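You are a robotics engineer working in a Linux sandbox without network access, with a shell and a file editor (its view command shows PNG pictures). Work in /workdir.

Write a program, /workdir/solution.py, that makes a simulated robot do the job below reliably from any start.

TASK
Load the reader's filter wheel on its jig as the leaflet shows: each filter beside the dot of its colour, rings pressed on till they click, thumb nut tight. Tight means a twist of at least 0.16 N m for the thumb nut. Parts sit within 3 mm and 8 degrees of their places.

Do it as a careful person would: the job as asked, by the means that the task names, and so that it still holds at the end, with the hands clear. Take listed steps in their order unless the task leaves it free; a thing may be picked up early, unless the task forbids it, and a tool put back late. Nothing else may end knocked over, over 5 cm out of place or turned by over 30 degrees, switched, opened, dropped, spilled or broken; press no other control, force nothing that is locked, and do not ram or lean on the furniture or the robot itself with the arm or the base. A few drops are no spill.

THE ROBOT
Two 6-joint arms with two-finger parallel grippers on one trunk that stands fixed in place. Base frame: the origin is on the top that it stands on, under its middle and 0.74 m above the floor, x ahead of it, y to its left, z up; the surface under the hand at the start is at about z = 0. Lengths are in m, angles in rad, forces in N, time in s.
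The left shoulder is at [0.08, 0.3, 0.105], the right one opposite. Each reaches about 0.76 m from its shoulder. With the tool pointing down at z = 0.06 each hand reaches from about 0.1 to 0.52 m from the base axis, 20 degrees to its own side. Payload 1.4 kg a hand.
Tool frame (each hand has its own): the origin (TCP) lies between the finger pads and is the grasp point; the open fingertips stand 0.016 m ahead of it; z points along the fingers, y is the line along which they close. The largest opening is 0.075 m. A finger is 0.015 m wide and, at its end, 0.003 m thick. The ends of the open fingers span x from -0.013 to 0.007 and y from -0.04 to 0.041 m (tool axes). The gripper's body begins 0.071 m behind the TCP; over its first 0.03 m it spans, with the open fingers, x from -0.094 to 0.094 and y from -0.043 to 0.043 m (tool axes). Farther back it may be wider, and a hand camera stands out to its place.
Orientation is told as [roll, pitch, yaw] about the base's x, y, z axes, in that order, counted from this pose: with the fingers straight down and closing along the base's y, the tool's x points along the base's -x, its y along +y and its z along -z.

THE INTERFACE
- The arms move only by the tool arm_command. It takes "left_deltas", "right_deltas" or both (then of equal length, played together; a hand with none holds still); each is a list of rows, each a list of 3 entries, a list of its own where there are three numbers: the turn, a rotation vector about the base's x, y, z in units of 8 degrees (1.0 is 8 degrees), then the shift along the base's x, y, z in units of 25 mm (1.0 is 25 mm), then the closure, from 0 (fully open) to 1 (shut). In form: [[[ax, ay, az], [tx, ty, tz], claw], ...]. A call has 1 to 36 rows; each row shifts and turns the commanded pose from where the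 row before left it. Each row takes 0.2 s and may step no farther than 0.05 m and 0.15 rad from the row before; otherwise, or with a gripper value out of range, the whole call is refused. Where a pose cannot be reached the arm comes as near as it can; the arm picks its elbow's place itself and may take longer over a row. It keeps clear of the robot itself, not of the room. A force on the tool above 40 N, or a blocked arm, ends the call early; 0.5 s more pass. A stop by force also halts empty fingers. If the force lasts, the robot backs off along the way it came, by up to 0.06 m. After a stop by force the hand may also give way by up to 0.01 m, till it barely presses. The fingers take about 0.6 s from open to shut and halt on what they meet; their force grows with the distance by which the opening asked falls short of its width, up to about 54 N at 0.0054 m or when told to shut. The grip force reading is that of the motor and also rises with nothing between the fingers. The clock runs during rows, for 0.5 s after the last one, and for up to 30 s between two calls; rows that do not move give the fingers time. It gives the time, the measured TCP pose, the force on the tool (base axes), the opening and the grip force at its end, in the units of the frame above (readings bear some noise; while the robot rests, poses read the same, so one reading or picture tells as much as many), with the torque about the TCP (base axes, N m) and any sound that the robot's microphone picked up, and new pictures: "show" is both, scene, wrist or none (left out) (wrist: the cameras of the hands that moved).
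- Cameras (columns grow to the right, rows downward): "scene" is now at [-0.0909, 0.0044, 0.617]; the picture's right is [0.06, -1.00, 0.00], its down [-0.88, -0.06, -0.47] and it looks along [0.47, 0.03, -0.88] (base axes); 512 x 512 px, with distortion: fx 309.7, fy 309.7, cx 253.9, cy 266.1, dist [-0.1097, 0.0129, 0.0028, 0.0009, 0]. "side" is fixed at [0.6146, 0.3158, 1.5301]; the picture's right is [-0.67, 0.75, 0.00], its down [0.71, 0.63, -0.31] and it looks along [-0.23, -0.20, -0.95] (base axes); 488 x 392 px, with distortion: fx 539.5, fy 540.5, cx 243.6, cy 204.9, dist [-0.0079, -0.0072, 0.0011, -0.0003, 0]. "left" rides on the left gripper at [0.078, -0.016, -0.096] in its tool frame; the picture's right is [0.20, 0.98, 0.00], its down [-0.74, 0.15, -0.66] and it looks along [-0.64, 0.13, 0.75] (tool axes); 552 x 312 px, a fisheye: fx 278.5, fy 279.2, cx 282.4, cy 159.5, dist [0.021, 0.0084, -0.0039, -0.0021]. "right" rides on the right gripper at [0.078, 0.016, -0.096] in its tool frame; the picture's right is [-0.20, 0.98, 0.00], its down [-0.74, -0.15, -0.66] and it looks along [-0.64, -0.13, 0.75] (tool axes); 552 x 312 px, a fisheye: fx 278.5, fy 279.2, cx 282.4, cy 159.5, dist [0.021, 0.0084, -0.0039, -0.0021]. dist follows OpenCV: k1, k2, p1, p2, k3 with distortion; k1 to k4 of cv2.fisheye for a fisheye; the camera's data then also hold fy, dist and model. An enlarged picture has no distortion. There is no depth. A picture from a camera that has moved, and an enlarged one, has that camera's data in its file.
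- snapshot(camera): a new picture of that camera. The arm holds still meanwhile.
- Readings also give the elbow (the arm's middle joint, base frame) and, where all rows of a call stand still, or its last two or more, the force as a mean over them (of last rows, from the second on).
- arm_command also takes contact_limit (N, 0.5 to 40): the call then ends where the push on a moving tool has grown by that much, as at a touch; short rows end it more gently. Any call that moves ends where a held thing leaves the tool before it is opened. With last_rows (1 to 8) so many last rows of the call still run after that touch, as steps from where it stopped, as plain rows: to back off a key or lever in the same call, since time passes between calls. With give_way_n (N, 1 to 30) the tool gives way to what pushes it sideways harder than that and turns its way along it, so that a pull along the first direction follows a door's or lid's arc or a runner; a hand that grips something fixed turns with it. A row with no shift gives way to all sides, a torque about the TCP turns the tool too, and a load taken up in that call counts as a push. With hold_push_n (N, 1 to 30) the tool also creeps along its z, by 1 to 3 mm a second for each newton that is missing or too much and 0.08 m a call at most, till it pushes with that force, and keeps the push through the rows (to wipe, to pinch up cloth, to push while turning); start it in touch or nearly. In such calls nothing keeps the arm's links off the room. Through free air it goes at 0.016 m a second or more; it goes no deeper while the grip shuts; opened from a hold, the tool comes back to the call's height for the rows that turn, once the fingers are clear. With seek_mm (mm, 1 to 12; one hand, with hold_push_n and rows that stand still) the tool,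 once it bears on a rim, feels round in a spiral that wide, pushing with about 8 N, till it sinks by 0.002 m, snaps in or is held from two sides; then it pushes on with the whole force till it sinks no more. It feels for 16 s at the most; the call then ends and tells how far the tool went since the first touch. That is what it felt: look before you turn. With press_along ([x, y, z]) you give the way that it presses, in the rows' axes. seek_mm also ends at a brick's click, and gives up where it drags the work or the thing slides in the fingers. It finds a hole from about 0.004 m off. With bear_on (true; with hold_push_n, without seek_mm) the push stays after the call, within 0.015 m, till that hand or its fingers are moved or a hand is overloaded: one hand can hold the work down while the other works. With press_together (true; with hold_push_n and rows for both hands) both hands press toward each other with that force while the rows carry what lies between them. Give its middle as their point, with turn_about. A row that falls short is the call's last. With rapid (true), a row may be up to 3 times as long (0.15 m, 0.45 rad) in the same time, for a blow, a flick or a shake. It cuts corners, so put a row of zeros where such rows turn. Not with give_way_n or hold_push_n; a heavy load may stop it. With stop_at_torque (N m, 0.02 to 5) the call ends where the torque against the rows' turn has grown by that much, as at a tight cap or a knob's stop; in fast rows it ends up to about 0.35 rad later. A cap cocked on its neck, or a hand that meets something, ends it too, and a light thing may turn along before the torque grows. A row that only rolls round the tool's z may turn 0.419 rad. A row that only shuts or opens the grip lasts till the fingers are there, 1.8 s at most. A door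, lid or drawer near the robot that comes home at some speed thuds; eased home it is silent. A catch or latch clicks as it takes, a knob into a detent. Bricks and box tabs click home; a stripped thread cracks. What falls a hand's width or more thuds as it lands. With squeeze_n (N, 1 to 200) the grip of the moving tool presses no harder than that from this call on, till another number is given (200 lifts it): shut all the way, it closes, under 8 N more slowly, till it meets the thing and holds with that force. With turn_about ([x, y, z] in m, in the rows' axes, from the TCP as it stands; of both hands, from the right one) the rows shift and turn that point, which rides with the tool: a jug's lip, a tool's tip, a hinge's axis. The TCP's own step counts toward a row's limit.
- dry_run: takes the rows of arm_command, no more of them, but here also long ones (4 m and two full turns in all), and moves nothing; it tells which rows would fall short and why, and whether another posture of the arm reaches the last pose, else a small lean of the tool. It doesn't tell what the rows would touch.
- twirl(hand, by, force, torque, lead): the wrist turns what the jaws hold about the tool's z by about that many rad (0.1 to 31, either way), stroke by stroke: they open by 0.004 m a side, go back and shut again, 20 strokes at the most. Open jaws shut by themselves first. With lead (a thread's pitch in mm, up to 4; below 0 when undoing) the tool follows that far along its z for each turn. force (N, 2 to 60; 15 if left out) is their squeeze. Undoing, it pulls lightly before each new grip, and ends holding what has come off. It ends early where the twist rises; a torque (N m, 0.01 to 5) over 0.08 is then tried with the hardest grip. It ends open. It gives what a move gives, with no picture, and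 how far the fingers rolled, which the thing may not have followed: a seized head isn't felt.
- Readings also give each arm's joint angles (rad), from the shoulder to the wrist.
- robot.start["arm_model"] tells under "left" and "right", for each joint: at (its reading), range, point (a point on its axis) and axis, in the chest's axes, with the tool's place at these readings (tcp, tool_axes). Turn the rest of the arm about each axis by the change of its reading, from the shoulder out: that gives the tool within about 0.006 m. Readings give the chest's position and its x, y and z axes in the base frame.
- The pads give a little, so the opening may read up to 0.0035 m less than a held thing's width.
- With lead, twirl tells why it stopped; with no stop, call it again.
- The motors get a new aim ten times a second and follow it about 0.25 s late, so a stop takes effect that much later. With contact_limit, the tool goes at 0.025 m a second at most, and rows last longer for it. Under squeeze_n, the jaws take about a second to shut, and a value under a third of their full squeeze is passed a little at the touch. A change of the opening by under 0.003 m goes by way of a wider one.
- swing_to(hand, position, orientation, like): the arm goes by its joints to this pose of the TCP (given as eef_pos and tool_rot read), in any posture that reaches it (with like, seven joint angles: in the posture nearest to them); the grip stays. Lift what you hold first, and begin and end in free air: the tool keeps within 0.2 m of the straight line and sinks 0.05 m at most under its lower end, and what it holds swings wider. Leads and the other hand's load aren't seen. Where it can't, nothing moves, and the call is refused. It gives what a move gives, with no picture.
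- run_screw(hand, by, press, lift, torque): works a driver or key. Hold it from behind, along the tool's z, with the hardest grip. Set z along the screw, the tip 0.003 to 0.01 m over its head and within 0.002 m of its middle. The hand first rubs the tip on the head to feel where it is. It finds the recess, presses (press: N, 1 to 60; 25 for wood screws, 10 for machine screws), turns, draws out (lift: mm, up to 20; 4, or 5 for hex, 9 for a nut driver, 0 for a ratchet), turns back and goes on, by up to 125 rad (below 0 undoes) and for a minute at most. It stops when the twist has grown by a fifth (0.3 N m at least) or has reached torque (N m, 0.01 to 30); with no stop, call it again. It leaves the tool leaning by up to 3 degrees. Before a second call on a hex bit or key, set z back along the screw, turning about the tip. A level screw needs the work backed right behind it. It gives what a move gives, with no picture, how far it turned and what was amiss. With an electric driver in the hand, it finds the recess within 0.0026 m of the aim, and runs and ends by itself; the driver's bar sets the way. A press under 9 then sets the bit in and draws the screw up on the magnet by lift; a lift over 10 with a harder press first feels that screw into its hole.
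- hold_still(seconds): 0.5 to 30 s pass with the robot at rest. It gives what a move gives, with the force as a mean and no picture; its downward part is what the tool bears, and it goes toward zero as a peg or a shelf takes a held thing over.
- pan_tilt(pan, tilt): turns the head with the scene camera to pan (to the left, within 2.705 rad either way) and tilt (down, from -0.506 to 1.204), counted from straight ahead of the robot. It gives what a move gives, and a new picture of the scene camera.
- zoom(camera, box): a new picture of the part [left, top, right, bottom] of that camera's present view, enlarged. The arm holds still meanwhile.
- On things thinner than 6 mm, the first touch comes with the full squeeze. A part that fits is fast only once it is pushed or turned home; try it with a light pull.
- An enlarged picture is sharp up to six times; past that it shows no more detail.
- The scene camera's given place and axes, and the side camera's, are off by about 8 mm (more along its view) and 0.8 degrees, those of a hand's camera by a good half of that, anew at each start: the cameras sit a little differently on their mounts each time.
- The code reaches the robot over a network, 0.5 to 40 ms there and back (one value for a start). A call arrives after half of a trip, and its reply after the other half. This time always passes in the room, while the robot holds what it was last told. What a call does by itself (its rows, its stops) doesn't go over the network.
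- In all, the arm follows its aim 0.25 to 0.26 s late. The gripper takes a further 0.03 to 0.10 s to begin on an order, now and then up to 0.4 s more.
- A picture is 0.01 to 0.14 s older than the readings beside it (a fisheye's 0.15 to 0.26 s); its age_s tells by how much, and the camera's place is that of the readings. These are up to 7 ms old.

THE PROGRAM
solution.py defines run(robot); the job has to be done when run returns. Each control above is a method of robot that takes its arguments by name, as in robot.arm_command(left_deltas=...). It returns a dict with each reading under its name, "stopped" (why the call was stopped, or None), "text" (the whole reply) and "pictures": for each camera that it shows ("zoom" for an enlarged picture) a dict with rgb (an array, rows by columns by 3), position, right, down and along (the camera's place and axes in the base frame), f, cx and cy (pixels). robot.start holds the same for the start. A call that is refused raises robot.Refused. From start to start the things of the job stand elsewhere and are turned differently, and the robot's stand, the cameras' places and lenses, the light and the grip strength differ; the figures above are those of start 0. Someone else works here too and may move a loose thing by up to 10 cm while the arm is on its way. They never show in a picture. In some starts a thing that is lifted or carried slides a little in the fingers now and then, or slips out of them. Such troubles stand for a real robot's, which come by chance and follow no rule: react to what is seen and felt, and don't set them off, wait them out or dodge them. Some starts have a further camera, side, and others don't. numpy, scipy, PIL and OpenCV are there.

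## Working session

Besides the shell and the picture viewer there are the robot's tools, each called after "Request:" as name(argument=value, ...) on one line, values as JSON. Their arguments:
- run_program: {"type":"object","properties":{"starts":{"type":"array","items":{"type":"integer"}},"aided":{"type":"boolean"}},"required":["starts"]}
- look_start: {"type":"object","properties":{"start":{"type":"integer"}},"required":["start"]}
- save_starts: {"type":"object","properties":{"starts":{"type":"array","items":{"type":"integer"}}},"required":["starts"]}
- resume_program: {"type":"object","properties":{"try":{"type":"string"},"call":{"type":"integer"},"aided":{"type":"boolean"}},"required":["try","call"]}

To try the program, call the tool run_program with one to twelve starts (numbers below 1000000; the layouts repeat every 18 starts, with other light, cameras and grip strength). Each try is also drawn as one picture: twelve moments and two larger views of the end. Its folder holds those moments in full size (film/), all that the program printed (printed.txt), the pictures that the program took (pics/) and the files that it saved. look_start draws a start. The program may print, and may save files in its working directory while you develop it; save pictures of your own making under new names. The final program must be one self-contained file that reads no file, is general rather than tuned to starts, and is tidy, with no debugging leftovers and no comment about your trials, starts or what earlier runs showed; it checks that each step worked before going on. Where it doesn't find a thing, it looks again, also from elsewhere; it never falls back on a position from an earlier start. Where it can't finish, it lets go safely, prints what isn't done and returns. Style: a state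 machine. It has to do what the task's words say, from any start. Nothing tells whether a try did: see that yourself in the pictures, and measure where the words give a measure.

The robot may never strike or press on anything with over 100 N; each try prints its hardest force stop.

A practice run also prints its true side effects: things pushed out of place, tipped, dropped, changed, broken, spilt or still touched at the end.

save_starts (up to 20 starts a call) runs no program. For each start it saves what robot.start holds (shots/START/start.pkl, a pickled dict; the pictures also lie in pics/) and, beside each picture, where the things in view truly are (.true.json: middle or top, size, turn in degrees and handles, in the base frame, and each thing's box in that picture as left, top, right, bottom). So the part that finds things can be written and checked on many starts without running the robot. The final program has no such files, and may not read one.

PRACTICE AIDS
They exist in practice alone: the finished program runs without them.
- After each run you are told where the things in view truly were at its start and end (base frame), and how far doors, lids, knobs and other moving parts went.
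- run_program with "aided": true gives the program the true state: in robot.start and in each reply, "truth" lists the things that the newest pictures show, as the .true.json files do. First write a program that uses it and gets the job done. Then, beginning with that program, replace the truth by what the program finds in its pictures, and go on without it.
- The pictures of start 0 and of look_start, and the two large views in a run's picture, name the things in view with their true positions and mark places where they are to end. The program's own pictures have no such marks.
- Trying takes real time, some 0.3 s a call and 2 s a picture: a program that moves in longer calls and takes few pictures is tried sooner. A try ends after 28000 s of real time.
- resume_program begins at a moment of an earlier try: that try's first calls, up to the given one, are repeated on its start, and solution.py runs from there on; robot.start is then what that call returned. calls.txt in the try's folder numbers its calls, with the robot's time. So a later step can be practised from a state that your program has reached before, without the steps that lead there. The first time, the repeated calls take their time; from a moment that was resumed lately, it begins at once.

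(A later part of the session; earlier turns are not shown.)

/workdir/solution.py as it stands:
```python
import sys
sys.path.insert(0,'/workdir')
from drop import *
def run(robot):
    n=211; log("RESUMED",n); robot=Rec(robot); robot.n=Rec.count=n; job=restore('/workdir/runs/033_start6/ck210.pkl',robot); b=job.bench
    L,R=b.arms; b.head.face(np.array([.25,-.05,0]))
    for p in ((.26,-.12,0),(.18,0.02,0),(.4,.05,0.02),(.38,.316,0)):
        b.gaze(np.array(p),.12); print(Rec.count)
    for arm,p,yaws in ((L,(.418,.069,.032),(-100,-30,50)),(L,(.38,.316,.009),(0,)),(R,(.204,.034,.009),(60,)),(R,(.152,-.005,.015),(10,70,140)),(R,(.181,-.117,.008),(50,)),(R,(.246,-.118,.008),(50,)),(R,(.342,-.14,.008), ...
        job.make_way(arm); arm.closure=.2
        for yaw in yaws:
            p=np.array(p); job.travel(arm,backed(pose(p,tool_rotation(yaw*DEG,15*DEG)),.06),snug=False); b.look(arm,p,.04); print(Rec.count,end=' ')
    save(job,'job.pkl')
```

```bash
cd /workdir && ls && wc -l src/*.py && cat build.py && cat src/a_geom.py src/b_shapes.py
```

```text
__pycache__
build.py
c3.py
chk.py
cl.py
cl2.py
clutter.png
dev.py
drop.py
ed.py
ex.py
fitm.py
fitm2.py
g10.py
g9.py
hooks.py
j3.py
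kin.py
lg.py
lib.py
mont.py
old
pic.py
pics
pl.py
raw.py
replay.py
runs
shots
solution.py
src
st.py
start0
sv.py
tmp
vis0.py
  112 src/a_geom.py
  179 src/b_shapes.py
  252 src/c_vision.py
   73 src/d_belief.py
  241 src/e_arm.py
  278 src/f_bench.py
  162 src/g_plan.py
  478 src/h_job.py
 1775 total
import sys,glob
parts=[open(f).read().strip('\n') for f in sorted(glob.glob('/workdir/src/*.py'))]
src='\n\n\n'.join(parts)+'\n'
open('/workdir/lib.py','w').write(src)
if len(sys.argv)>1 and sys.argv[1]=='final': open('/workdir/solution.py','w').write(src)
from dataclasses import dataclass
from enum import Enum, auto
from itertools import product

import cv2
import numpy as np
from scipy.spatial.transform import Rotation

MM = 1e-3
DEG = np.pi / 180
UP = np.array([0.0, 0.0, 1.0])
TOOL_DOWN = np.diag([-1.0, 1.0, -1.0])


# ---------------------------------------------------------------- poses (4 x 4 matrices)

def rot(vector):
    return cv2.Rodrigues(np.asarray(vector, float).reshape(3, 1))[0]


def rotvec(matrix):
    return Rotation.from_matrix(matrix[:3, :3]).as_rotvec()


def pose(position=(0, 0, 0), rotation=None):
    out = np.eye(4)
    out[:3, 3] = position
    if rotation is not None:
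        out[:3, :3] = rotation
    return out


def upright(position, yaw=0.0):
    return pose(position, rot(UP * yaw))


def inv(frame):
    return pose(-frame[:3, :3].T @ frame[:3, 3], frame[:3, :3].T)


def apply(frame, points):
    return np.asarray(points, float) @ frame[:3, :3].T + frame[:3, 3]


def nudged(frame, step):
    """The frame turned by step[:3] about its own origin and shifted by step[3:]."""
    return pose(frame[:3, 3] + step[3:], rot(step[:3]) @ frame[:3, :3])


def difference(frame, origin):
    """The step that nudges origin onto frame."""
    return np.r_[rotvec(frame[:3, :3] @ origin[:3, :3].T), frame[:3, 3] - origin[:3, 3]]


def yaw_of(frame):
    return np.arctan2(frame[1, 0], frame[0, 0])


def lean_of(frame):
    return np.arccos(np.clip(frame[2, 2], -1, 1))


def wrap(angle):
    return (angle + np.pi) % (2 * np.pi) - np.pi


def heading(angle):
    return np.array([np.cos(angle), np.sin(angle), 0.0])


def norm(vector):
    return float(np.linalg.norm(vector))


def tool_rotation(yaw, tilt):
    """Fingers down and closing level, then leaning by tilt so that they point along yaw."""
    return rot(UP * yaw) @ rot([0, -tilt, 0]) @ TOOL_DOWN


def skew(vector):
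    x, y, z = vector
    return np.array([[0, -z, y], [z, 0, -x], [-y, x, 0]])


def carried(lever):
    """Maps a step (turn, shift) about one point to the same step about a point lever away."""
    out = np.eye(6)
    out[3:, :3] = -skew(lever)
    return out


def turned(rotation):
    """Maps a step (turn, shift) from a frame's own axes to the axes that it is given in."""
    return np.kron(np.eye(2), rotation[:3, :3])


def spread(turn_deg, shift_mm):
    """Standard deviations of a step (turn, shift)."""
    return np.r_[np.broadcast_to(turn_deg, 3) * DEG, np.broadcast_to(shift_mm, 3) * MM]


def raised(frame, height):
    return pose(frame[:3, 3] + UP * height, frame[:3, :3])


def backed(tool, height):
    """The tool drawn back along its fingers till it has risen by height."""
    return tool @ pose(UP * height / min(tool[2, 2], -0.7))


def spread_over(frames, points):
    return np.einsum("nij,kj->nki", frames[:, :3, :3], points) + frames[:, None, :3, 3]
# ---------------------------------------------------------------- what the things look like

class Shape:
    """Edges to look for and tubes that hide them, in a thing's own frame. Sizes are given in mm."""

    def __init__(self):
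        self.points, self.tangents = np.zeros((0, 3)), np.zeros((0, 3))
        self.walls, self.tubes = [], []

    def _add(self, points, tangents):
        self.points = np.vstack([self.points, points * MM])
        self.tangents = np.vstack([self.tangents, tangents])
        return self

    def circle(self, radius, z, count, at=(0, 0)):
        angle = (np.arange(count) + 0.5) * 2 * np.pi / count
        cos, sin = np.cos(angle), np.sin(angle)
        return self._add(np.c_[at[0] + radius * cos, at[1] + radius * sin, z + 0 * cos], np.c_[-sin, cos, 0 * cos])

    def line(self, start, end, count):
        way = np.subtract(end, start)
        return self._add(start + np.linspace(0.12, 0.88, count)[:, None] * way, np.tile(way / norm(way), (count, 1)))

    def triangle(self, tip, base, half_width, z):
        corners = [(tip, 0, z), (base, half_width, z), (base, -half_width, z)]
        for index in range(3):
            self.line(corners[index], corners[index - 1], 7)
        return self

    def wall(self, radius, low, high):
        """A round wall about the axis, of which the two side lines are seen."""
        self.walls.append((radius * MM, np.linspace(low, high, 10)[1:-1] * MM))
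        return self

    def tube(self, inner, outer, low, high, at=(0, 0)):
        self.tubes.append(np.array([*at, inner, outer, low, high]) * MM)
        return self

    def hides(self, points, eye, margin=-0.2 * MM):
        """Which of the points the tubes, grown by margin, hide from the eye."""
        rays, hidden = eye - points, np.zeros(len(points), bool)
        for x, y, inner, outer, low, high in self.tubes:
            ends = (np.array([[low - margin], [high + margin]]) - points[:, 2]) / rays[:, 2]
            first, last = np.maximum(ends.min(0), 0), np.minimum(ends.max(0), 1)
            start, flat = points[:, :2] - (x, y), rays[:, :2]
            middle = np.clip(-(start * flat).sum(1) / (flat * flat).sum(1), first, last)
            near, one, two = (np.linalg.norm(start + t[:, None] * flat, axis=1) for t in (middle, first, last))
            hidden |= (last > first) & (near < outer + margin) & (np.maximum(one, two) > inner - margin * (inner > 0))
        return hidden

    def outline(self, eye):
        """The edge points that the eye sees, and the edges' directions there."""
        points, tangents = [self.points], [self.tangents]
        for radius, heights in self.walls:
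            opening = np.arccos(min(radius / np.hypot(eye[0], eye[1]), 1))
            for side in (-1, 1):
                points.append(radius * heading(np.arctan2(eye[1], eye[0]) + side * opening) + heights[:, None] * UP)
                tangents.append(np.tile(UP, (len(heights), 1)))
        points, tangents = np.vstack(points), np.vstack(tangents)
        seen = ~self.hides(points, eye)
        return points[seen], tangents[seen]


POCKET_ANGLES = (30 + 60 * np.arange(6)) * DEG
POCKET_RADIUS = 52 * MM
DOT_RADIUS = 26.5 * MM


def jig_shape():
    shape = Shape().circle(64, 14, 110).triangle(68.8, 79.6, 6.4, 8).wall(4, 40, 62).circle(2.9, 64.2, 12)
    corners = [(80, 90, 7.3), (80, -90, 7.3), (-80, -90, 7.3), (-80, 90, 7.3)]
    for index, (x, y, _) in enumerate(corners):
        shape.line(corners[index], corners[index - 1], 30)
        shape.circle(1.7, 10.4, 8, at=(68.8 * np.sign(x), 78.4 * np.sign(y)))
    return shape.tube(0, 64, 0, 14).tube(0, 7, 0, 37).tube(0, 4, 0, 63)


def wheel_shape():
    shape = Shape().circle(72.3, 8, 110).circle(72.3, 0, 110).circle(14, 25.6, 32).circle(7.35, 25.6, 16)
    shape.triangle(71.1, 60, 6.1, 8).tube(7.35, 14, 0, 25.6).tube(69, 72.3, 0, 8).tube(7.35, 38, 0, 8)
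    for angle in POCKET_ANGLES:
        at = heading(angle)[:2] * POCKET_RADIUS / MM
        shape.circle(5.2, 8, 16, at=heading(angle)[:2] * DOT_RADIUS / MM)
        shape.circle(15.55, 10.85, 24, at).circle(13.8, 10.85, 24, at).circle(9.9, 0.2, 20, at)
        shape.tube(13.8, 27, 0, 8, at).tube(13.8, 15.55, 0, 10.85, at).tube(9.9, 15.55, 0.2, 3, at)
    return shape


def filter_shape():
    shape = Shape().circle(12.4, 16.7, 64).circle(12.5, 0.8, 64).circle(9.5, 17, 48)
    return shape.wall(12.5, 1, 16.6).tube(0, 12.4, 0.8, 16.7)


def ring_shape():
    shape = Shape().circle(19.5, 15, 80).circle(19.5, 0.5, 80).circle(10.5, 15, 56)
    return shape.wall(19.5, 0.5, 15).tube(10.5, 19.5, 12.5, 15).tube(16, 19.5, 0.5, 15)


def cover_shape():
    shape = Shape().circle(71, 3.3, 120).circle(14, 16.9, 48).circle(4.25, 17, 20).circle(14, 3.3, 48)
    return shape.wall(14, 3.3, 17).tube(4.25, 14, 0, 16.9)


def nut_shape():
    shape = Shape().circle(14.8, 22.6, 64).circle(14.8, 10.8, 64).circle(10.5, 0.4, 40)
    return shape.wall(14.8, 10.8, 22.6).tube(0, 14.8, 10.8, 22.6).tube(0, 10.5, 0.4, 11)


def fingers_shape(opening):
    """The outline of the two fingers as the hand's camera sees it."""
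    shape = Shape()
    edges = [((5.5, 3.1, 14.5), (5.3, 7.2, -8), 16), ((-9.2, 0, 13.3), (-30, 0, -14.4), 20),
             ((5.5, 0.8, 16), (5.5, 2.4, 16), 4), ((3.5, 0, 16), (-2.5, 0, 16), 5)]
    for side in (-1, 1):
        for start, end, count in edges:
            shape.line(*[np.array([x, side * (opening / MM / 2 + y), z]) for x, y, z in (start, end)], count)
    return shape


# A finger's sections from the tip back, in mm: z, lowest x, highest x, thickness.
FINGER_SECTIONS = [(16, -7.5, 5.5, 3), (-12, -28.5, 6, 8.5), (-35, -50, 7, 22), (-56, -88, 8, 35)]


def finger_pieces(opening):
    """The corners of the convex pieces that the fingers are made of, in the tool frame."""
    return [np.array([(x * MM, side * (opening / 2 + y * MM), z * MM)
                      for z, low, high, thickness in pair for x in (low, high) for y in (0, thickness)])
            for side in (-1, 1) for pair in zip(FINGER_SECTIONS, FINGER_SECTIONS[1:])]


def hand_points(opening, side):
    """Points on the fingers, the gripper's body, the wrist and the camera on its stalk, in the tool frame."""
    sections, points = np.array(FINGER_SECTIONS)[::-1], []
    for z in (16, 11, 5, -3, -12, -22, -33, -44, -56):
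        low, high, thickness = (np.interp(z, sections[:, 0], sections[:, column]) for column in (1, 2, 3))
        points += [(x, sign * (opening / MM / 2 + y), z) for x in np.linspace(low, high, int((high - low) / 7) + 2)
                   for y in (0, thickness) for sign in (-1, 1)]
    points += [(x, y, z) for x in np.linspace(-94, 6, 6) for y in np.linspace(-43, 43, 5) for z in (-71, -100)]
    points += [(-44, 0, z) + 34 * heading(angle * DEG) for angle in range(0, 360, 45) for z in (-140, -180)]
    camera = np.array([88, -18 if side == "left" else 18, -108])
    points += [camera + 19 * np.array(way) / norm(way) for way in product((-1, 0, 1), repeat=3) if any(way)]
    return np.vstack([points, np.linspace((-10, 0, -125), camera, 6)]) * MM


@dataclass(frozen=True, eq=False)
class Kind:
    name: str
    shape: Shape
    bulk: tuple                 # (radius, height) of the upright cylinders that it fills, the widest first
    face: tuple                 # (height, radius) of the circles by which it is spotted
    bite: float = 0.0           # how far down from its top the fingertips reach
    mark: tuple = None          # the triangle that gives its direction: x, z, +1 if light or -1 if dark, places it might have
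    least_share: float = 0.45   # of its outline that has to show for it to count as seen

    @property
    def radius(self):
        return self.bulk[0][0]

    @property
    def height(self):
        return self.bulk[-1][1]

    @property
    def width(self):
        """Across the place where the fingers take it."""
        return 2 * self.bulk[-1][0]


JIG = Kind("jig", jig_shape(), ((0.064, 0.0143), (0.007, 0.037), (0.004, 0.064)), ((0.0143, 0.064),),
           mark=(0.076, 0.008, -1, 2))
WHEEL = Kind("wheel", wheel_shape(), ((0.073, 0.0105), (0.014, 0.026)), ((0.006, 0.073),), 0.012, (0.064, 0.008, 1, 6))
FILTER = Kind("filter", filter_shape(), ((0.0125, 0.017),), ((0.017, 0.01245), (0.017, 0.0091)), 0.0075)
RING = Kind("ring", ring_shape(), ((0.0195, 0.015),), ((0.015, 0.01945), (0.015, 0.01025)), 0.010)
COVER = Kind("cover", cover_shape(), ((0.071, 0.003), (0.014, 0.017)), ((0.002, 0.0705), (0.017, 0.0139)), 0.011)
NUT = Kind("nut", nut_shape(), ((0.015, 0.024),), ((0.023, 0.0146),), 0.012, least_share=0.36)
PARTS = (WHEEL, COVER, FILTER, RING, NUT)

HUES = {"red": 4, "orange": 26, "yellow": 47, "green": 137, "blue": 216, "purple": 264}
BRASS_HUE, TURQUOISE_HUE = 42, 187
```

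```bash
cd /workdir && cat src/c_vision.py src/d_belief.py
```

```text
# ---------------------------------------------------------------- finding edges in pictures

class View:
    """An enlarged, distortion-free picture and the camera that took it."""

    def __init__(self, picture, camera):
        self.camera = camera
        self.image = cv2.GaussianBlur(picture["rgb"].astype(np.float32), (0, 0), 0.8)
        self.size = np.array(self.image.shape[1::-1])
        self.f, self.centre = picture["f"], np.array([picture["cx"], picture["cy"]])
        self.covered = np.zeros(self.image.shape[:2], np.uint8)
        self.mount, self.pose = camera.base(), camera.pose()

    def pixels(self, points):
        local = apply(inv(self.pose), points)
        return self.f * local[..., :2] / np.maximum(local[..., 2:], 1e-3) + self.centre

    def motion(self, points, origin):
        """How the points' pixels move with a step (turn, shift) about origin: n x 2 x 6."""
        local = apply(inv(self.pose), points)
        depth = local[:, 2, None, None]
        slope = np.concatenate([np.tile(np.eye(2), (len(local), 1, 1)), -local[:, :2, None] / depth], axis=2)
        shift = self.f / depth * slope @ self.pose[:3, :3].T
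        return np.concatenate([np.cross((points - origin)[:, None], shift), shift], axis=2)

    def cover(self, corners):
        """Marks the convex body with these corners as standing in the way."""
        hull = cv2.convexHull(np.clip(self.pixels(corners), -9000, 9000).astype(np.int32))
        cv2.fillConvexPoly(self.covered, hull, 1)
        cv2.polylines(self.covered, [hull], True, 1, int(self.f / 70) + 4)

    def shows(self, pixels):
        column, row = np.clip(pixels, 0, self.size - 1).astype(int).T
        return ((pixels > 3) & (pixels < self.size - 4)).all(axis=1) & (self.covered[row, column] == 0)

    def sample(self, pixels):
        pixels = pixels.astype(np.float32)
        return cv2.remap(self.image, pixels[..., 0], pixels[..., 1], cv2.INTER_CUBIC, borderMode=cv2.BORDER_REPLICATE)

    def colour(self, points):
        """The median colour (red, green, blue) at the points, or None if they don't show."""
        pixels = self.pixels(points)
        pixels = pixels[self.shows(pixels)]
        return np.median(self.sample(pixels[None])[0], axis=0) if len(pixels) else None

    def edges_across(self, pixels, normals, reach):
        """The distance along each normal to the likeliest edge within reach, and its contrast."""
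        steps = np.arange(-reach - 1, reach + 1.01, 0.5)
        lines = pixels[:, None] + steps[:, None] * normals[:, None]
        along = normals[:, None, ::-1] * (-1.5, 1.5)
        profile = (self.sample(lines - along) + self.sample(lines) + self.sample(lines + along)) / 3
        slope = np.linalg.norm(profile[:, 2:] - profile[:, :-2], axis=2)
        before, middle, after = slope[:, :-2], slope[:, 1:-1], slope[:, 2:]
        peaks = middle * (middle >= after) * (middle > before) * np.exp(-0.5 * (steps[2:-2] / reach) ** 2)
        best = np.arange(len(pixels)), peaks.argmax(axis=1)
        bend = np.minimum(before[best] - 2 * middle[best] + after[best], -1e-6)
        offset = steps[2:-2][best[1]] + np.clip(0.25 * (before[best] - after[best]) / bend, -0.5, 0.5)
        return offset, middle[best] * (peaks[best] > 0)


def edge_directions(image, faint):
    """Twice the edges' direction as a complex number for each pixel, of length near 1 on a clear edge."""
    across, down = cv2.Sobel(image, -1, 1, 0), cv2.Sobel(image, -1, 0, 1)
    xx, yy, xy = (across * across).sum(2), (down * down).sum(2), (across * down).sum(2)
    return ((xx - yy + 2j * xy) / (xx + yy + faint ** 2)).astype(np.complex64)


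def hue_and_saturation(colour):
    hue, saturation, _ = cv2.cvtColor(np.float32([[colour]]) / 255, cv2.COLOR_RGB2HSV)[0, 0]
    return hue, saturation


def hue_gap(one, two):
    return abs((one - two + 180) % 360 - 180)


@dataclass
class Match:
    pose: np.ndarray            # the best pose by the picture and the guess
    rest: np.ndarray            # the further step to the best pose by the picture alone
    noise: np.ndarray           # the covariance of the latter
    share: float                # of the edge points in view, those that lie on an edge
    count: int                  # how many those are


class Matcher:
    """Fits a shape's edges to a view, starting from a guessed pose and the guess's covariance."""

    COARSE = 4

    def __init__(self, view, shape, guess, doubt, hidden=None):
        self.view, self.shape, self.guess, self.doubt, self.hidden = view, shape, guess, doubt, hidden

    def outline(self, frame, clipped=True):
        """Pixels, normals and pixel motion of the edge points that should show."""
        view = self.view
        points, tangents = self.shape.outline(apply(inv(frame), view.pose[:3, 3]))
        points, tangents = apply(frame, points), tangents @ frame[:3, :3].T
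        keep = view.shows(view.pixels(points)) if clipped else np.ones(len(points), bool)
        if self.hidden is not None:
            keep &= ~self.hidden(points)
        points, tangents = points[keep], tangents[keep]
        motion = view.motion(points, frame[:3, 3])
        along = np.einsum("nij,nj->ni", motion[:, :, 3:], tangents)
        normals = along[:, ::-1] * (-1, 1) / np.linalg.norm(along, axis=1, keepdims=True)
        return view.pixels(points), normals, motion

    def variants(self):
        """The guess, bent in the two ways that its doubt changes the outline most, shifts aside."""
        _, normals, motion = self.outline(self.guess)
        if len(normals) < 12:
            return []
        root = np.linalg.cholesky(self.doubt)
        effect = np.einsum("ni,nij->nj", normals, motion) @ root
        effect -= normals @ np.linalg.lstsq(normals, effect, rcond=None)[0]
        _, sizes, ways = np.linalg.svd(effect / np.sqrt(len(normals)), full_matrices=False)
        counts = np.minimum((2.5 * sizes[:2] / 5 + 0.4).astype(int), (4, 2))
        amounts = [np.linspace(-2.5, 2.5, 2 * count + 3)[1:-1] for count in counts]
        return [nudged(self.guess, root @ (a * ways[0] + b * ways[1])) for a in amounts[0] for b in amounts[1]]

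    def candidates(self):
        """Poses near the guess whose outline lies best on the picture's edges, the best first."""
        view, step = self.view, self.COARSE
        small = cv2.resize(view.image, None, fx=1 / step, fy=1 / step, interpolation=cv2.INTER_AREA)
        field = edge_directions(cv2.GaussianBlur(small, (0, 0), 0.7), 50) * (view.covered[::step, ::step] == 0)
        found = []
        for frame in self.variants():
            pixels, normals, motion = self.outline(frame)
            if len(pixels) < 12:
                continue
            middle = motion.mean(axis=0)
            scatter = middle @ self.doubt @ middle.T + np.eye(2)
            reach = int(min(3.5 * np.sqrt(scatter.diagonal().max()), 220) / step) + 1
            padded = np.pad(field, reach)
            score = np.zeros((2 * reach + 1,) * 2, np.float32)
            for (column, row), turn in zip((pixels / step).astype(int), (normals @ (1, -1j)) ** 2):
                score += (padded[row:row + len(score), column:column + len(score)] * np.complex64(turn)).real
            shifts = np.stack(np.meshgrid(*[np.arange(-reach, reach + 1) * step] * 2), axis=-1)
            score = score / len(pixels) - 0.006 * (shifts @ np.linalg.inv(scatter) * shifts).sum(-1)
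            best = np.unravel_index(score.argmax(), score.shape)
            found.append((score[best], nudged(frame, self.doubt @ middle.T @ np.linalg.solve(scatter, shifts[best]))))
        return [frame for _, frame in sorted(found, key=lambda entry: -entry[0])[:3]] + [self.guess]

    def refine(self, frame):
        stiffness = np.linalg.inv(self.doubt)
        for reach in (9, 6, 4, 3, 2, 2):
            pixels, normals, motion = self.outline(frame)
            if len(pixels) < 12:
                return None
            offset, contrast = self.view.edges_across(pixels, normals, reach)
            effect = np.einsum("ni,nij->nj", normals, motion)
            trust = np.clip((contrast - 1) / 8, 0, 1) * min(1, 60 / len(pixels))
            away, step = difference(frame, self.guess), np.zeros(6)
            for scale in np.array([0.6, 0.35, 0.25, 0.25]) * reach:
                weight = trust / (1 + ((offset - effect @ step) / scale) ** 2) ** 2 / max(0.4, scale / 2) ** 2
                information, pull = effect.T @ (effect * weight[:, None]), effect.T @ (weight * offset)
                step = np.linalg.solve(information + stiffness, pull - stiffness @ away)
            frame = nudged(frame, step)
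        noise = np.linalg.inv(information + np.diag(spread(30, 200) ** -2.0))
        on_edge = (np.abs(offset - effect @ step) < 1) & (contrast > 2.5)
        return frame, noise, noise @ (pull - information @ step), on_edge

    def best(self):
        fits = [fit for fit in map(self.refine, self.candidates()) if fit is not None]
        if not fits:
            return None
        frame, noise, rest, on_edge = max(fits, key=lambda fit: fit[3].mean())
        return Match(frame, rest, noise, on_edge.mean(), int(on_edge.sum()))


# ---------------------------------------------------------------- spotting things on the table

def spots(view, kind, middle, reach):
    """The places within reach of middle where the kind's circles show, the clearest first."""
    cell = 2 * MM if kind.radius > 0.05 else MM
    ticks = np.arange(-reach, reach, cell)
    grid = np.stack(np.meshgrid(middle[0] + ticks, middle[1] + ticks), axis=-1)
    blur = 0.4 * cell * view.f / norm(view.pose[:3, 3] - [*middle[:2], 0])
    image = cv2.GaussianBlur(view.image, (0, 0), blur)
    score = 0
    for height, radius in kind.face:
        pixels = view.pixels(np.dstack([grid, np.full(grid.shape[:2], height)])).astype(np.float32)
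        from_above = cv2.remap(image, pixels[..., 0], pixels[..., 1], cv2.INTER_LINEAR, borderMode=cv2.BORDER_REPLICATE)
        field = edge_directions(from_above, 35) * view.shows(pixels.reshape(-1, 2)).reshape(grid.shape[:2])
        span = np.arange(-int(radius / cell) - 2, int(radius / cell) + 3)
        place = span + 1j * span[:, None]
        band = np.exp(-0.5 * ((np.abs(place) - radius / cell) / 0.6) ** 2)
        kernel = band / band.sum() * np.exp(2j * np.angle(place)) / len(kind.face)
        for part in (np.real, np.imag):
            score = score + cv2.filter2D(part(field).copy(), -1, part(kernel), borderType=cv2.BORDER_CONSTANT)
    peaks = (score == cv2.dilate(score, np.ones((21, 21)))) & (score > 0.3)
    return grid[peaks][np.argsort(-score[peaks])][:16]


def direction(view, kind, place):
    """The yaw of a marked thing at place, as its edges give it: right up to its symmetry."""
    def fit(yaw):
        frame = upright(place, yaw)
        pixels, normals, _ = Matcher(view, kind.shape, frame, None).outline(frame)
        return np.minimum(view.edges_across(pixels, normals, 2)[1], 10).mean() if len(pixels) else 0
    return max(np.arange(0, 360 / kind.mark[3], 2) * DEG, key=fit)


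def turn_to_mark(view, kind, frame):
    """By how much the frame has to turn to point at the thing's triangle; None if no triangle stands out."""
    x, z, sign, symmetry = kind.mark
    turns, contrasts = np.arange(symmetry) * 2 * np.pi / symmetry, np.zeros(symmetry)
    for index, turn in enumerate(turns):
        colours = [view.colour(ring_of_points(frame @ upright((0, 0, 0), turn) @ pose((x, y, 0)), 1.2 * MM, z))
                   for y in (0, -0.012, 0.012)]
        if all(colour is not None for colour in colours):
            contrasts[index] = min(sign * np.log((colours[0].mean() + 10) / (beside.mean() + 10)) for beside in colours[1:])
    second, best = np.sort(contrasts)[-2:]
    return turns[contrasts.argmax()] if best > 0.2 + 2 * max(second, 0) else None


def ring_of_points(frame, radius, height):
    return apply(frame, [radius * heading(angle) + UP * height for angle in np.arange(24) * 15 * DEG])


def hue_name(colour):
    """The name of a filter's or a dot's colour; None for any other."""
    hue, saturation = hue_and_saturation(colour)
    name = min(HUES, key=lambda name: hue_gap(hue, HUES[name]))
    least = 0.28 if name in ("green", "purple") else 0.47
    return name if saturation > least and hue_gap(hue, HUES[name]) < 25 else None


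def dot_name(view, frame, angle):
    """The colour of the dot at this angle on a wheel at frame, None if it doesn't show."""
    points = ring_of_points(pose(DOT_RADIUS * heading(angle)), 0.003, 0.0085)
    points = points[~WHEEL.shape.hides(points, apply(inv(frame), view.pose[:3, 3]), 0.4 * MM)]
    colour = view.colour(apply(frame, points)) if len(points) > 6 else None
    return None if colour is None else hue_name(colour)


def colour_name(view, kind, frame):
    """The colour of a filter at frame, "" for another kind that looks right, None for what does not."""
    radius, height = {FILTER: (0.006, 0.016), RING: (0.015, 0.015), NUT: (0.007, 0.024),
                      COVER: (0.009, 0.017), WHEEL: (0.035, 0.008), JIG: (0.045, 0.0143)}[kind]
    colour = view.colour(ring_of_points(frame, radius, height))
    if colour is None:
        return None
    if kind is FILTER:
        return hue_name(colour)
    hue, saturation = hue_and_saturation(colour)
    around = view.colour(ring_of_points(frame, kind.radius + 0.012, 0))
    lightness = colour.mean() / (around.mean() if around is not None else 110)
    right = {RING: saturation < 0.25 and lightness > 0.95, JIG: saturation < 0.25 and lightness > 0.7,
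             WHEEL: lightness < 0.7, NUT: saturation > 0.45 and hue_gap(hue, BRASS_HUE) < 14,
             COVER: saturation > 0.22 and hue_gap(hue, TURQUOISE_HUE) < 16}[kind]
    return "" if right else None
# ---------------------------------------------------------------- the estimate of where everything is

class Belief:
    """One Gaussian over the errors of the arms, the cameras and the things (a Kalman filter)."""

    def __init__(self):
        self.mean, self.cov = np.zeros(0), np.zeros((0, 0))

    def add(self, sigma):
        block = slice(len(self.mean), len(self.mean) + len(sigma))
        self.mean, self.cov = np.pad(self.mean, (0, len(sigma))), np.pad(self.cov, (0, len(sigma)))
        self.fade(block, 0, sigma)
        return block

    def fade(self, block, kept, sigma):
        """Keeps only the share kept of what is known of the block; the rest is as unsure as sigma."""
        self.mean[block] *= kept
        self.cov[block] *= kept
        self.cov[:, block] *= kept
        self.widen(block, sigma * np.sqrt(1 - kept ** 2))

    def widen(self, block, sigma):
        self.cov[block, block] += np.diag(sigma ** 2)

    def surprise(self, effect, miss, noise):
        return miss @ np.linalg.solve(effect @ self.cov @ effect.T + noise, miss)

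    def update(self, effect, miss, noise):
        shared = effect @ self.cov
        gain = np.linalg.solve(shared @ effect.T + noise, shared).T
        self.mean += gain @ miss
        self.cov -= gain @ shared
        self.cov = (self.cov + self.cov.T) / 2


class Body:
    """Something with an uncertain pose on its parent: a camera, a part, the jig."""

    def __init__(self, belief, parent, anchor, sigma):
        self.belief, self.parent, self.anchor = belief, parent, anchor
        self.block = belief.add(sigma)

    def attach(self, parent, anchor, sigma):
        self.parent, self.anchor = parent, anchor
        self.belief.fade(self.block, 0, sigma)

    def local(self):
        return nudged(self.anchor, self.belief.mean[self.block])

    def base(self):
        return np.eye(4) if self.parent is None else self.parent.pose()

    def pose(self):
        return self.base() @ self.local()

    def place(self):
        return self.pose()[:3, 3]

    def effect(self, point):
        """How the belief's errors move this body, as a step (turn, shift) about point."""
        out = np.zeros((6, len(self.belief.mean))) if self.parent is None else self.parent.effect(point)
        out[:, self.block] = carried(point - self.place()) @ turned(self.base())
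        return out


class Thing(Body):
    def __init__(self, belief, kind, colour, anchor, sigma):
        super().__init__(belief, None, anchor, sigma)
        self.kind, self.colour = kind, colour

    @property
    def name(self):
        return f"{self.colour} {self.kind.name}".strip()
```

```bash
cd /workdir && cat src/e_arm.py
```

```text
# ---------------------------------------------------------------- the arms

class Chain:
    """An arm's kinematics, for many postures at once."""

    # How far the joints keep from their ends. A nearly straight arm doesn't follow well.
    LOW_MARGIN = np.array([3, 3, 24, 3, 3, 3]) * DEG
    HIGH_MARGIN = 3 * DEG
    WRIST, MOST_BEND = 3, 78 * DEG      # the wrist's true angle beyond which the hand meets the forearm

    def __init__(self, model, chest):
        self.used = [index for index, (low, high) in enumerate(model["range"]) if high > low]
        self.rest = np.array(model["at"])[self.used]
        self.low, self.high = np.array(model["range"])[self.used].T
        self.low, self.high = self.low + self.LOW_MARGIN, self.high - self.HIGH_MARGIN
        self.points = np.array(model["point"])[self.used] + chest
        self.axes = np.array(model["axis"])[self.used]
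        self.axes /= np.linalg.norm(self.axes, axis=1, keepdims=True)
        self.tool = pose(np.add(model["tcp"], chest), Rotation.from_matrix(np.transpose(model["tool_axes"])).as_matrix())
        self.foot = self.points[0] * (1, 1, 0)

    def forward(self, joints):
        """Tool poses (n x 4 x 4) and the tool's step (turn, shift) for each joint (n x 6 x 6)."""
        frames, axes, points = np.tile(np.eye(4), (len(joints), 1, 1)), [], []
        for axis, point, angle in zip(self.axes, self.points, (joints - self.rest).T[..., None, None]):
            axes.append(frames[:, :3, :3] @ axis)
            points.append(frames[:, :3, :3] @ point + frames[:, :3, 3])
            link, cross = np.tile(np.eye(4), (len(joints), 1, 1)), skew(axis)
            link[:, :3, :3] += np.sin(angle) * cross + (1 - np.cos(angle)) * (cross @ cross)
            link[:, :3, 3] = point - link[:, :3, :3] @ point
            frames = frames @ link
        frames, axes, points = frames @ self.tool, np.stack(axes, 1), np.stack(points, 1)
        return frames, np.concatenate([axes, np.cross(axes, frames[:, None, :3, 3] - points)], 2).transpose(0, 2, 1)

    def self_room(self, joints, points):
        """For each posture, how near points on the tool come to the line from the foot by the shoulder to the elbow."""
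        swept, swing = spread_over(self.forward(joints)[0], points), joints[:, :1] - self.rest[0]
        turn = Rotation.from_rotvec(swing * self.axes[0])
        upper = Rotation.from_rotvec((joints[:, 1:2] - self.rest[1]) * self.axes[1]).apply(self.points[2] - self.points[1])
        shoulder = self.foot + turn.apply(self.points[1] - self.foot)
        gaps = []
        for way in (self.foot - shoulder, turn.apply(upper)):
            offsets, way = swept - shoulder[:, None], way[:, None]
            share = np.clip((offsets * way).sum(-1) / (way * way).sum(-1), 0, 1)
            gaps.append(np.linalg.norm(offsets - share[..., None] * way, axis=-1).min(axis=1))
        return np.minimum(*gaps)

    def azimuth(self, places):
        way = np.asarray(places) - self.foot
        return np.arctan2(way[..., 1], way[..., 0])

    def inverse(self, goals, turn_weight=0.2, beyond=0.0):
        """The joint angles that come nearest to the goals, and the misses in m; beyond widens their range."""
        joints = np.tile(self.rest, (len(goals), 1))
        joints[:, 0] = self.azimuth(goals[:, :3, 3]) * self.axes[0, 2]
        joints[:, 5] = wrap(np.arctan2(-goals[:, 0, 1], goals[:, 1, 1]) - self.azimuth(goals[:, :3, 3])) * self.axes[5, 2]
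        low, high, weight = self.low - beyond, self.high + beyond, np.r_[[turn_weight] * 3, 1, 1, 1]
        for _ in range(18):
            joints = np.clip(joints, low, high)
            frames, effect = self.forward(joints)
            turn = Rotation.from_matrix(goals[:, :3, :3] @ frames[:, :3, :3].transpose(0, 2, 1)).as_rotvec()
            miss, effect = np.c_[turn, goals[:, :3, 3] - frames[:, :3, 3]] * weight, effect * weight[:, None]
            step = self._descend(effect, miss)
            free = ~((joints <= low) & (step < 0) | (joints >= high) & (step > 0))
            step = self._descend(effect * free[:, None], miss)
            joints = joints + step * np.minimum(1, 0.5 / (np.abs(step).max(1, keepdims=True) + 1e-12))
        return np.clip(joints, low, high), np.linalg.norm(miss, axis=1)

    @staticmethod
    def _descend(effect, miss):
        across = effect.transpose(0, 2, 1)
        return np.linalg.solve(across @ effect + 1e-6 * np.eye(6), across @ miss[..., None])[..., 0]


class Arm:
    """One arm. Its poses are where the tool is believed to be, which is not where the motors read it."""

    # Joint offsets, the sag of the four joints that bear weight, and the lean and shift of the foot.
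    MODEL_GUESS = np.r_[np.r_[np.zeros(6), 0.7, 0.5, 2.1, 3.8, 0, -0.9] * DEG, -2 * MM, 0, 2 * MM]
    MODEL_DOUBT = np.r_[np.r_[0.5, 0.8, 0.7, 3, 2, 2.5, 0.2, 0.25, 0.6, 1.8, 0.15, 0.25] * DEG, [1.2 * MM] * 3]
    LOCAL_DOUBT = spread(0.3, 0.8)
    PLAY = 0.35 * DEG           # about how far the arm can swing on its foot with the motor at rest
    CAMERA_PLACE = np.array([0.078, -0.016, -0.096])

    def __init__(self, robot, side, belief):
        self.robot, self.side, self.belief = robot, side, belief
        self.chain = Chain(robot.start["arm_model"][side], np.array(robot.start["chest position"]))
        self.block, self.local = belief.add(self.MODEL_DOUBT), belief.add(self.LOCAL_DOUBT)
        self.play = belief.add(np.array([self.PLAY / 2]))
        belief.mean[self.block] = self.MODEL_GUESS
        # In the start posture the readings have the tool's place right, though not its axes.
        self.gauge = np.zeros((6, len(self.MODEL_GUESS)))
        self.gauge[3:, :-3] = self._basis(self.chain.rest[None])[0, 3:, :-3]
        self.reading, self.closure, self.heard, self.has_bearings = None, 0.0, "", False
        self.take(robot.start)
        self.command, self.samples = self.reading, 1
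        self.lens = robot.start["pictures"][side]
        mount = pose(self.CAMERA_PLACE * (1, 1 if side == "left" else -1, 1),
                     self.reading[:3, :3].T @ camera_pose(self.lens)[:3, :3])
        self.camera = Body(belief, self, mount, spread(0.5, 4))

    def take(self, reply):
        """Takes over the readings of a reply."""
        reading = pose(reply[f"{self.side}_eef_pos"],
                       Rotation.from_euler("xyz", reply[f"{self.side}_tool_rot"]).as_matrix() @ TOOL_DOWN)
        if self.reading is not None:
            step = difference(reading, self.reading)
            way = norm(step[3:]) + 0.15 * norm(step[:3])
            if way > 0.2 * MM:
                self.belief.fade(self.local, 0.96 * np.exp(-way / 0.25), self.LOCAL_DOUBT)
        self.reading, self.joints = reading, np.array(reply[f"{self.side}_joint angles"])[self.chain.used]
        self.opening, self.force = reply[f"{self.side}_opening"], np.array(reply[f"{self.side}_wrist_force"])
        self.basis = self._basis(self.joints[None])[0]
        self.swing = self.basis[:, :1] + self.gauge[:, :1]
        self.chain.high[Chain.WRIST] = Chain.MOST_BEND - max(self.belief.mean[self.block][Chain.WRIST], 0)
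        self.heard += str(reply.get("heard", ""))
        return reply

    def _basis(self, joints):
        """How the model's errors move the tool in each posture: n x 6 x errors."""
        frames, effect = self.chain.forward(joints)
        lever = frames[:, :3, :3] @ (-0.044, 0, -0.13)
        load = -(effect[:, 5] + effect[:, 0] * lever[:, 1:2] - effect[:, 1] * lever[:, 0:1]) / 0.3
        foot = np.array([carried(frame[:3, 3] - self.chain.foot) for frame in frames])[:, :, [0, 1, 3, 4, 5]]
        return np.concatenate([effect, (effect * load[:, None])[:, :, 1:5], foot], axis=2) - self.gauge

    def pose(self):
        mean = self.belief.mean
        return nudged(self.reading, self.basis @ mean[self.block] + self.swing @ mean[self.play] + mean[self.local])

    def place(self):
        return self.pose()[:3, 3]

    def effect(self, point):
        out, lever = np.zeros((6, len(self.belief.mean))), carried(point - self.place())
        out[:, self.block], out[:, self.play], out[:, self.local] = lever @ self.basis, lever @ self.swing, lever
        return out

    def errors(self, joints):
        """The steps from what the motors read to where the tool is, in these postures."""
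        return self._basis(joints) @ self.belief.mean[self.block] + self.belief.mean[self.local]

    def readings_for(self, goals, rounds=2):
        """What the motors have to read for the tool to be at the goals."""
        goals = readings = np.array(goals)
        for _ in range(rounds):
            error = self.errors(self.chain.inverse(readings, beyond=0.25)[0])
            readings = goals.copy()
            readings[:, :3, :3] = Rotation.from_rotvec(-error[:, :3]).as_matrix() @ goals[:, :3, :3]
            readings[:, :3, 3] -= error[:, 3:]
        return readings

    def rows(self, readings, stride):
        """Rows that lead on from the last command through the readings, stride at most at a time."""
        rows, last = [], self.command
        for reading in readings:
            step = difference(reading, last)
            count = int(max(norm(step[3:]) / stride, norm(step[:3]) / min(0.14, 6 * stride))) + 1
            rows += [self.row(step / count)] * count
            last = reading
        return rows

    def row(self, step=np.zeros(6)):
        return [(step[:3] / (8 * DEG)).tolist(), (step[3:] / 0.025).tolist(), self.closure]

    def send(self, rows, **options):
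        """Plays the rows and keeps track of the commanded pose; returns the last reply."""
        for first in range(0, len(rows), 36):
            batch = rows[first:first + 36]
            reply = self.take(self.robot.arm_command(**{f"{self.side}_deltas": batch}, show="none", **options))
            if reply["stopped"] or fell_short(reply) or "hold_push_n" in options:
                self.lose_track()
                return reply
            for turn, shift, _ in batch:
                self.command = nudged(self.command, np.r_[np.multiply(turn, 8 * DEG), np.multiply(shift, 0.025)])
        return reply

    def lose_track(self):
        """After a move that the robot steered by itself, the reading is the best guess of the command."""
        self.command, self.samples = self.reading, 1
        self.loosen()

    def loosen(self):
        """The foot's joint may now be anywhere within its play."""
        self.belief.fade(self.play, 0, np.array([self.PLAY / 2]))
        self.belief.mean[self.play] = self.PLAY / 3

    def glide(self, readings, stride, snug=False):
        """Moves through free air. A snug move comes in from one side, then from above, which takes up play and friction."""
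        top, swing = raised(readings[-1], 4 * MM), self.joints[0]
        if snug:
            aside = pose(self.chain.foot) @ pose(rotation=rot(-2.2 * self.PLAY * self.chain.axes[0])) @ pose(-self.chain.foot) @ top
            rows = self.rows([*readings[:-1], aside], stride) + [self.row()]
            rows += [self.row(difference(top, aside) / 3)] * 3 + [self.row(difference(readings[-1], top) / 2)] * 2
        else:
            rows = self.rows(readings, stride)
        reply = self.send(rows + [self.row()] * 2)
        lag = difference(self.reading, self.command)
        if reply["stopped"] or fell_short(reply) or norm(lag[3:]) > 0.022 or norm(lag[:3]) > 5 * DEG:
            return False
        self.samples = min(self.samples + 1, 3)
        self.command = nudged(self.command, lag / self.samples)
        if snug:
            self.belief.fade(self.play, 0, np.array([self.PLAY / 10]))
        elif abs(self.joints[0] - swing) > self.PLAY / 2:
            self.loosen()
        return True

    def move(self, goal, stride=0.008, snug=False):
        """Moves the tool to the goal in a straight line through free air."""
        return self.glide(self.readings_for([goal]), stride, snug)

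    def lower(self, depth, stride=0.003):
        """Goes straight down by depth, softly, whether or not something is in the way."""
        return self.send(self.rows([raised(self.command, -depth)], stride) + [self.row()] * 2)

    def set_opening(self, opening, **options):
        self.closure, self.heard = float(np.clip(1 - opening / 0.075, 0, 1)), ""
        self.loosen()
        return self.send([self.row()] * 2, **options)


def fell_short(reply):
    return any("out of reach" in key for key in reply)


def camera_pose(picture):
    axes = np.transpose([picture["right"], picture["down"], picture["along"]])
    return pose(picture["position"], Rotation.from_matrix(axes).as_matrix())


def lens_pixel(lens, point):
    """Where a point, given in the camera's frame, shows in its plain picture."""
    flat, depth = point[:2], max(point[2], 1e-3)
    k = lens.get("dist", np.zeros(5))
    if lens.get("model") == "fisheye":
        angle = np.arctan2(norm(flat), depth)
        flat = flat / (norm(flat) + 1e-9) * angle * np.polyval([*k[::-1], 1], angle ** 2)
    else:
        flat = flat / depth * np.polyval([k[1], k[0], 1], min(norm(flat / depth) ** 2, 2))
    return lens["f"] * flat + (lens["cx"], lens["cy"])
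```

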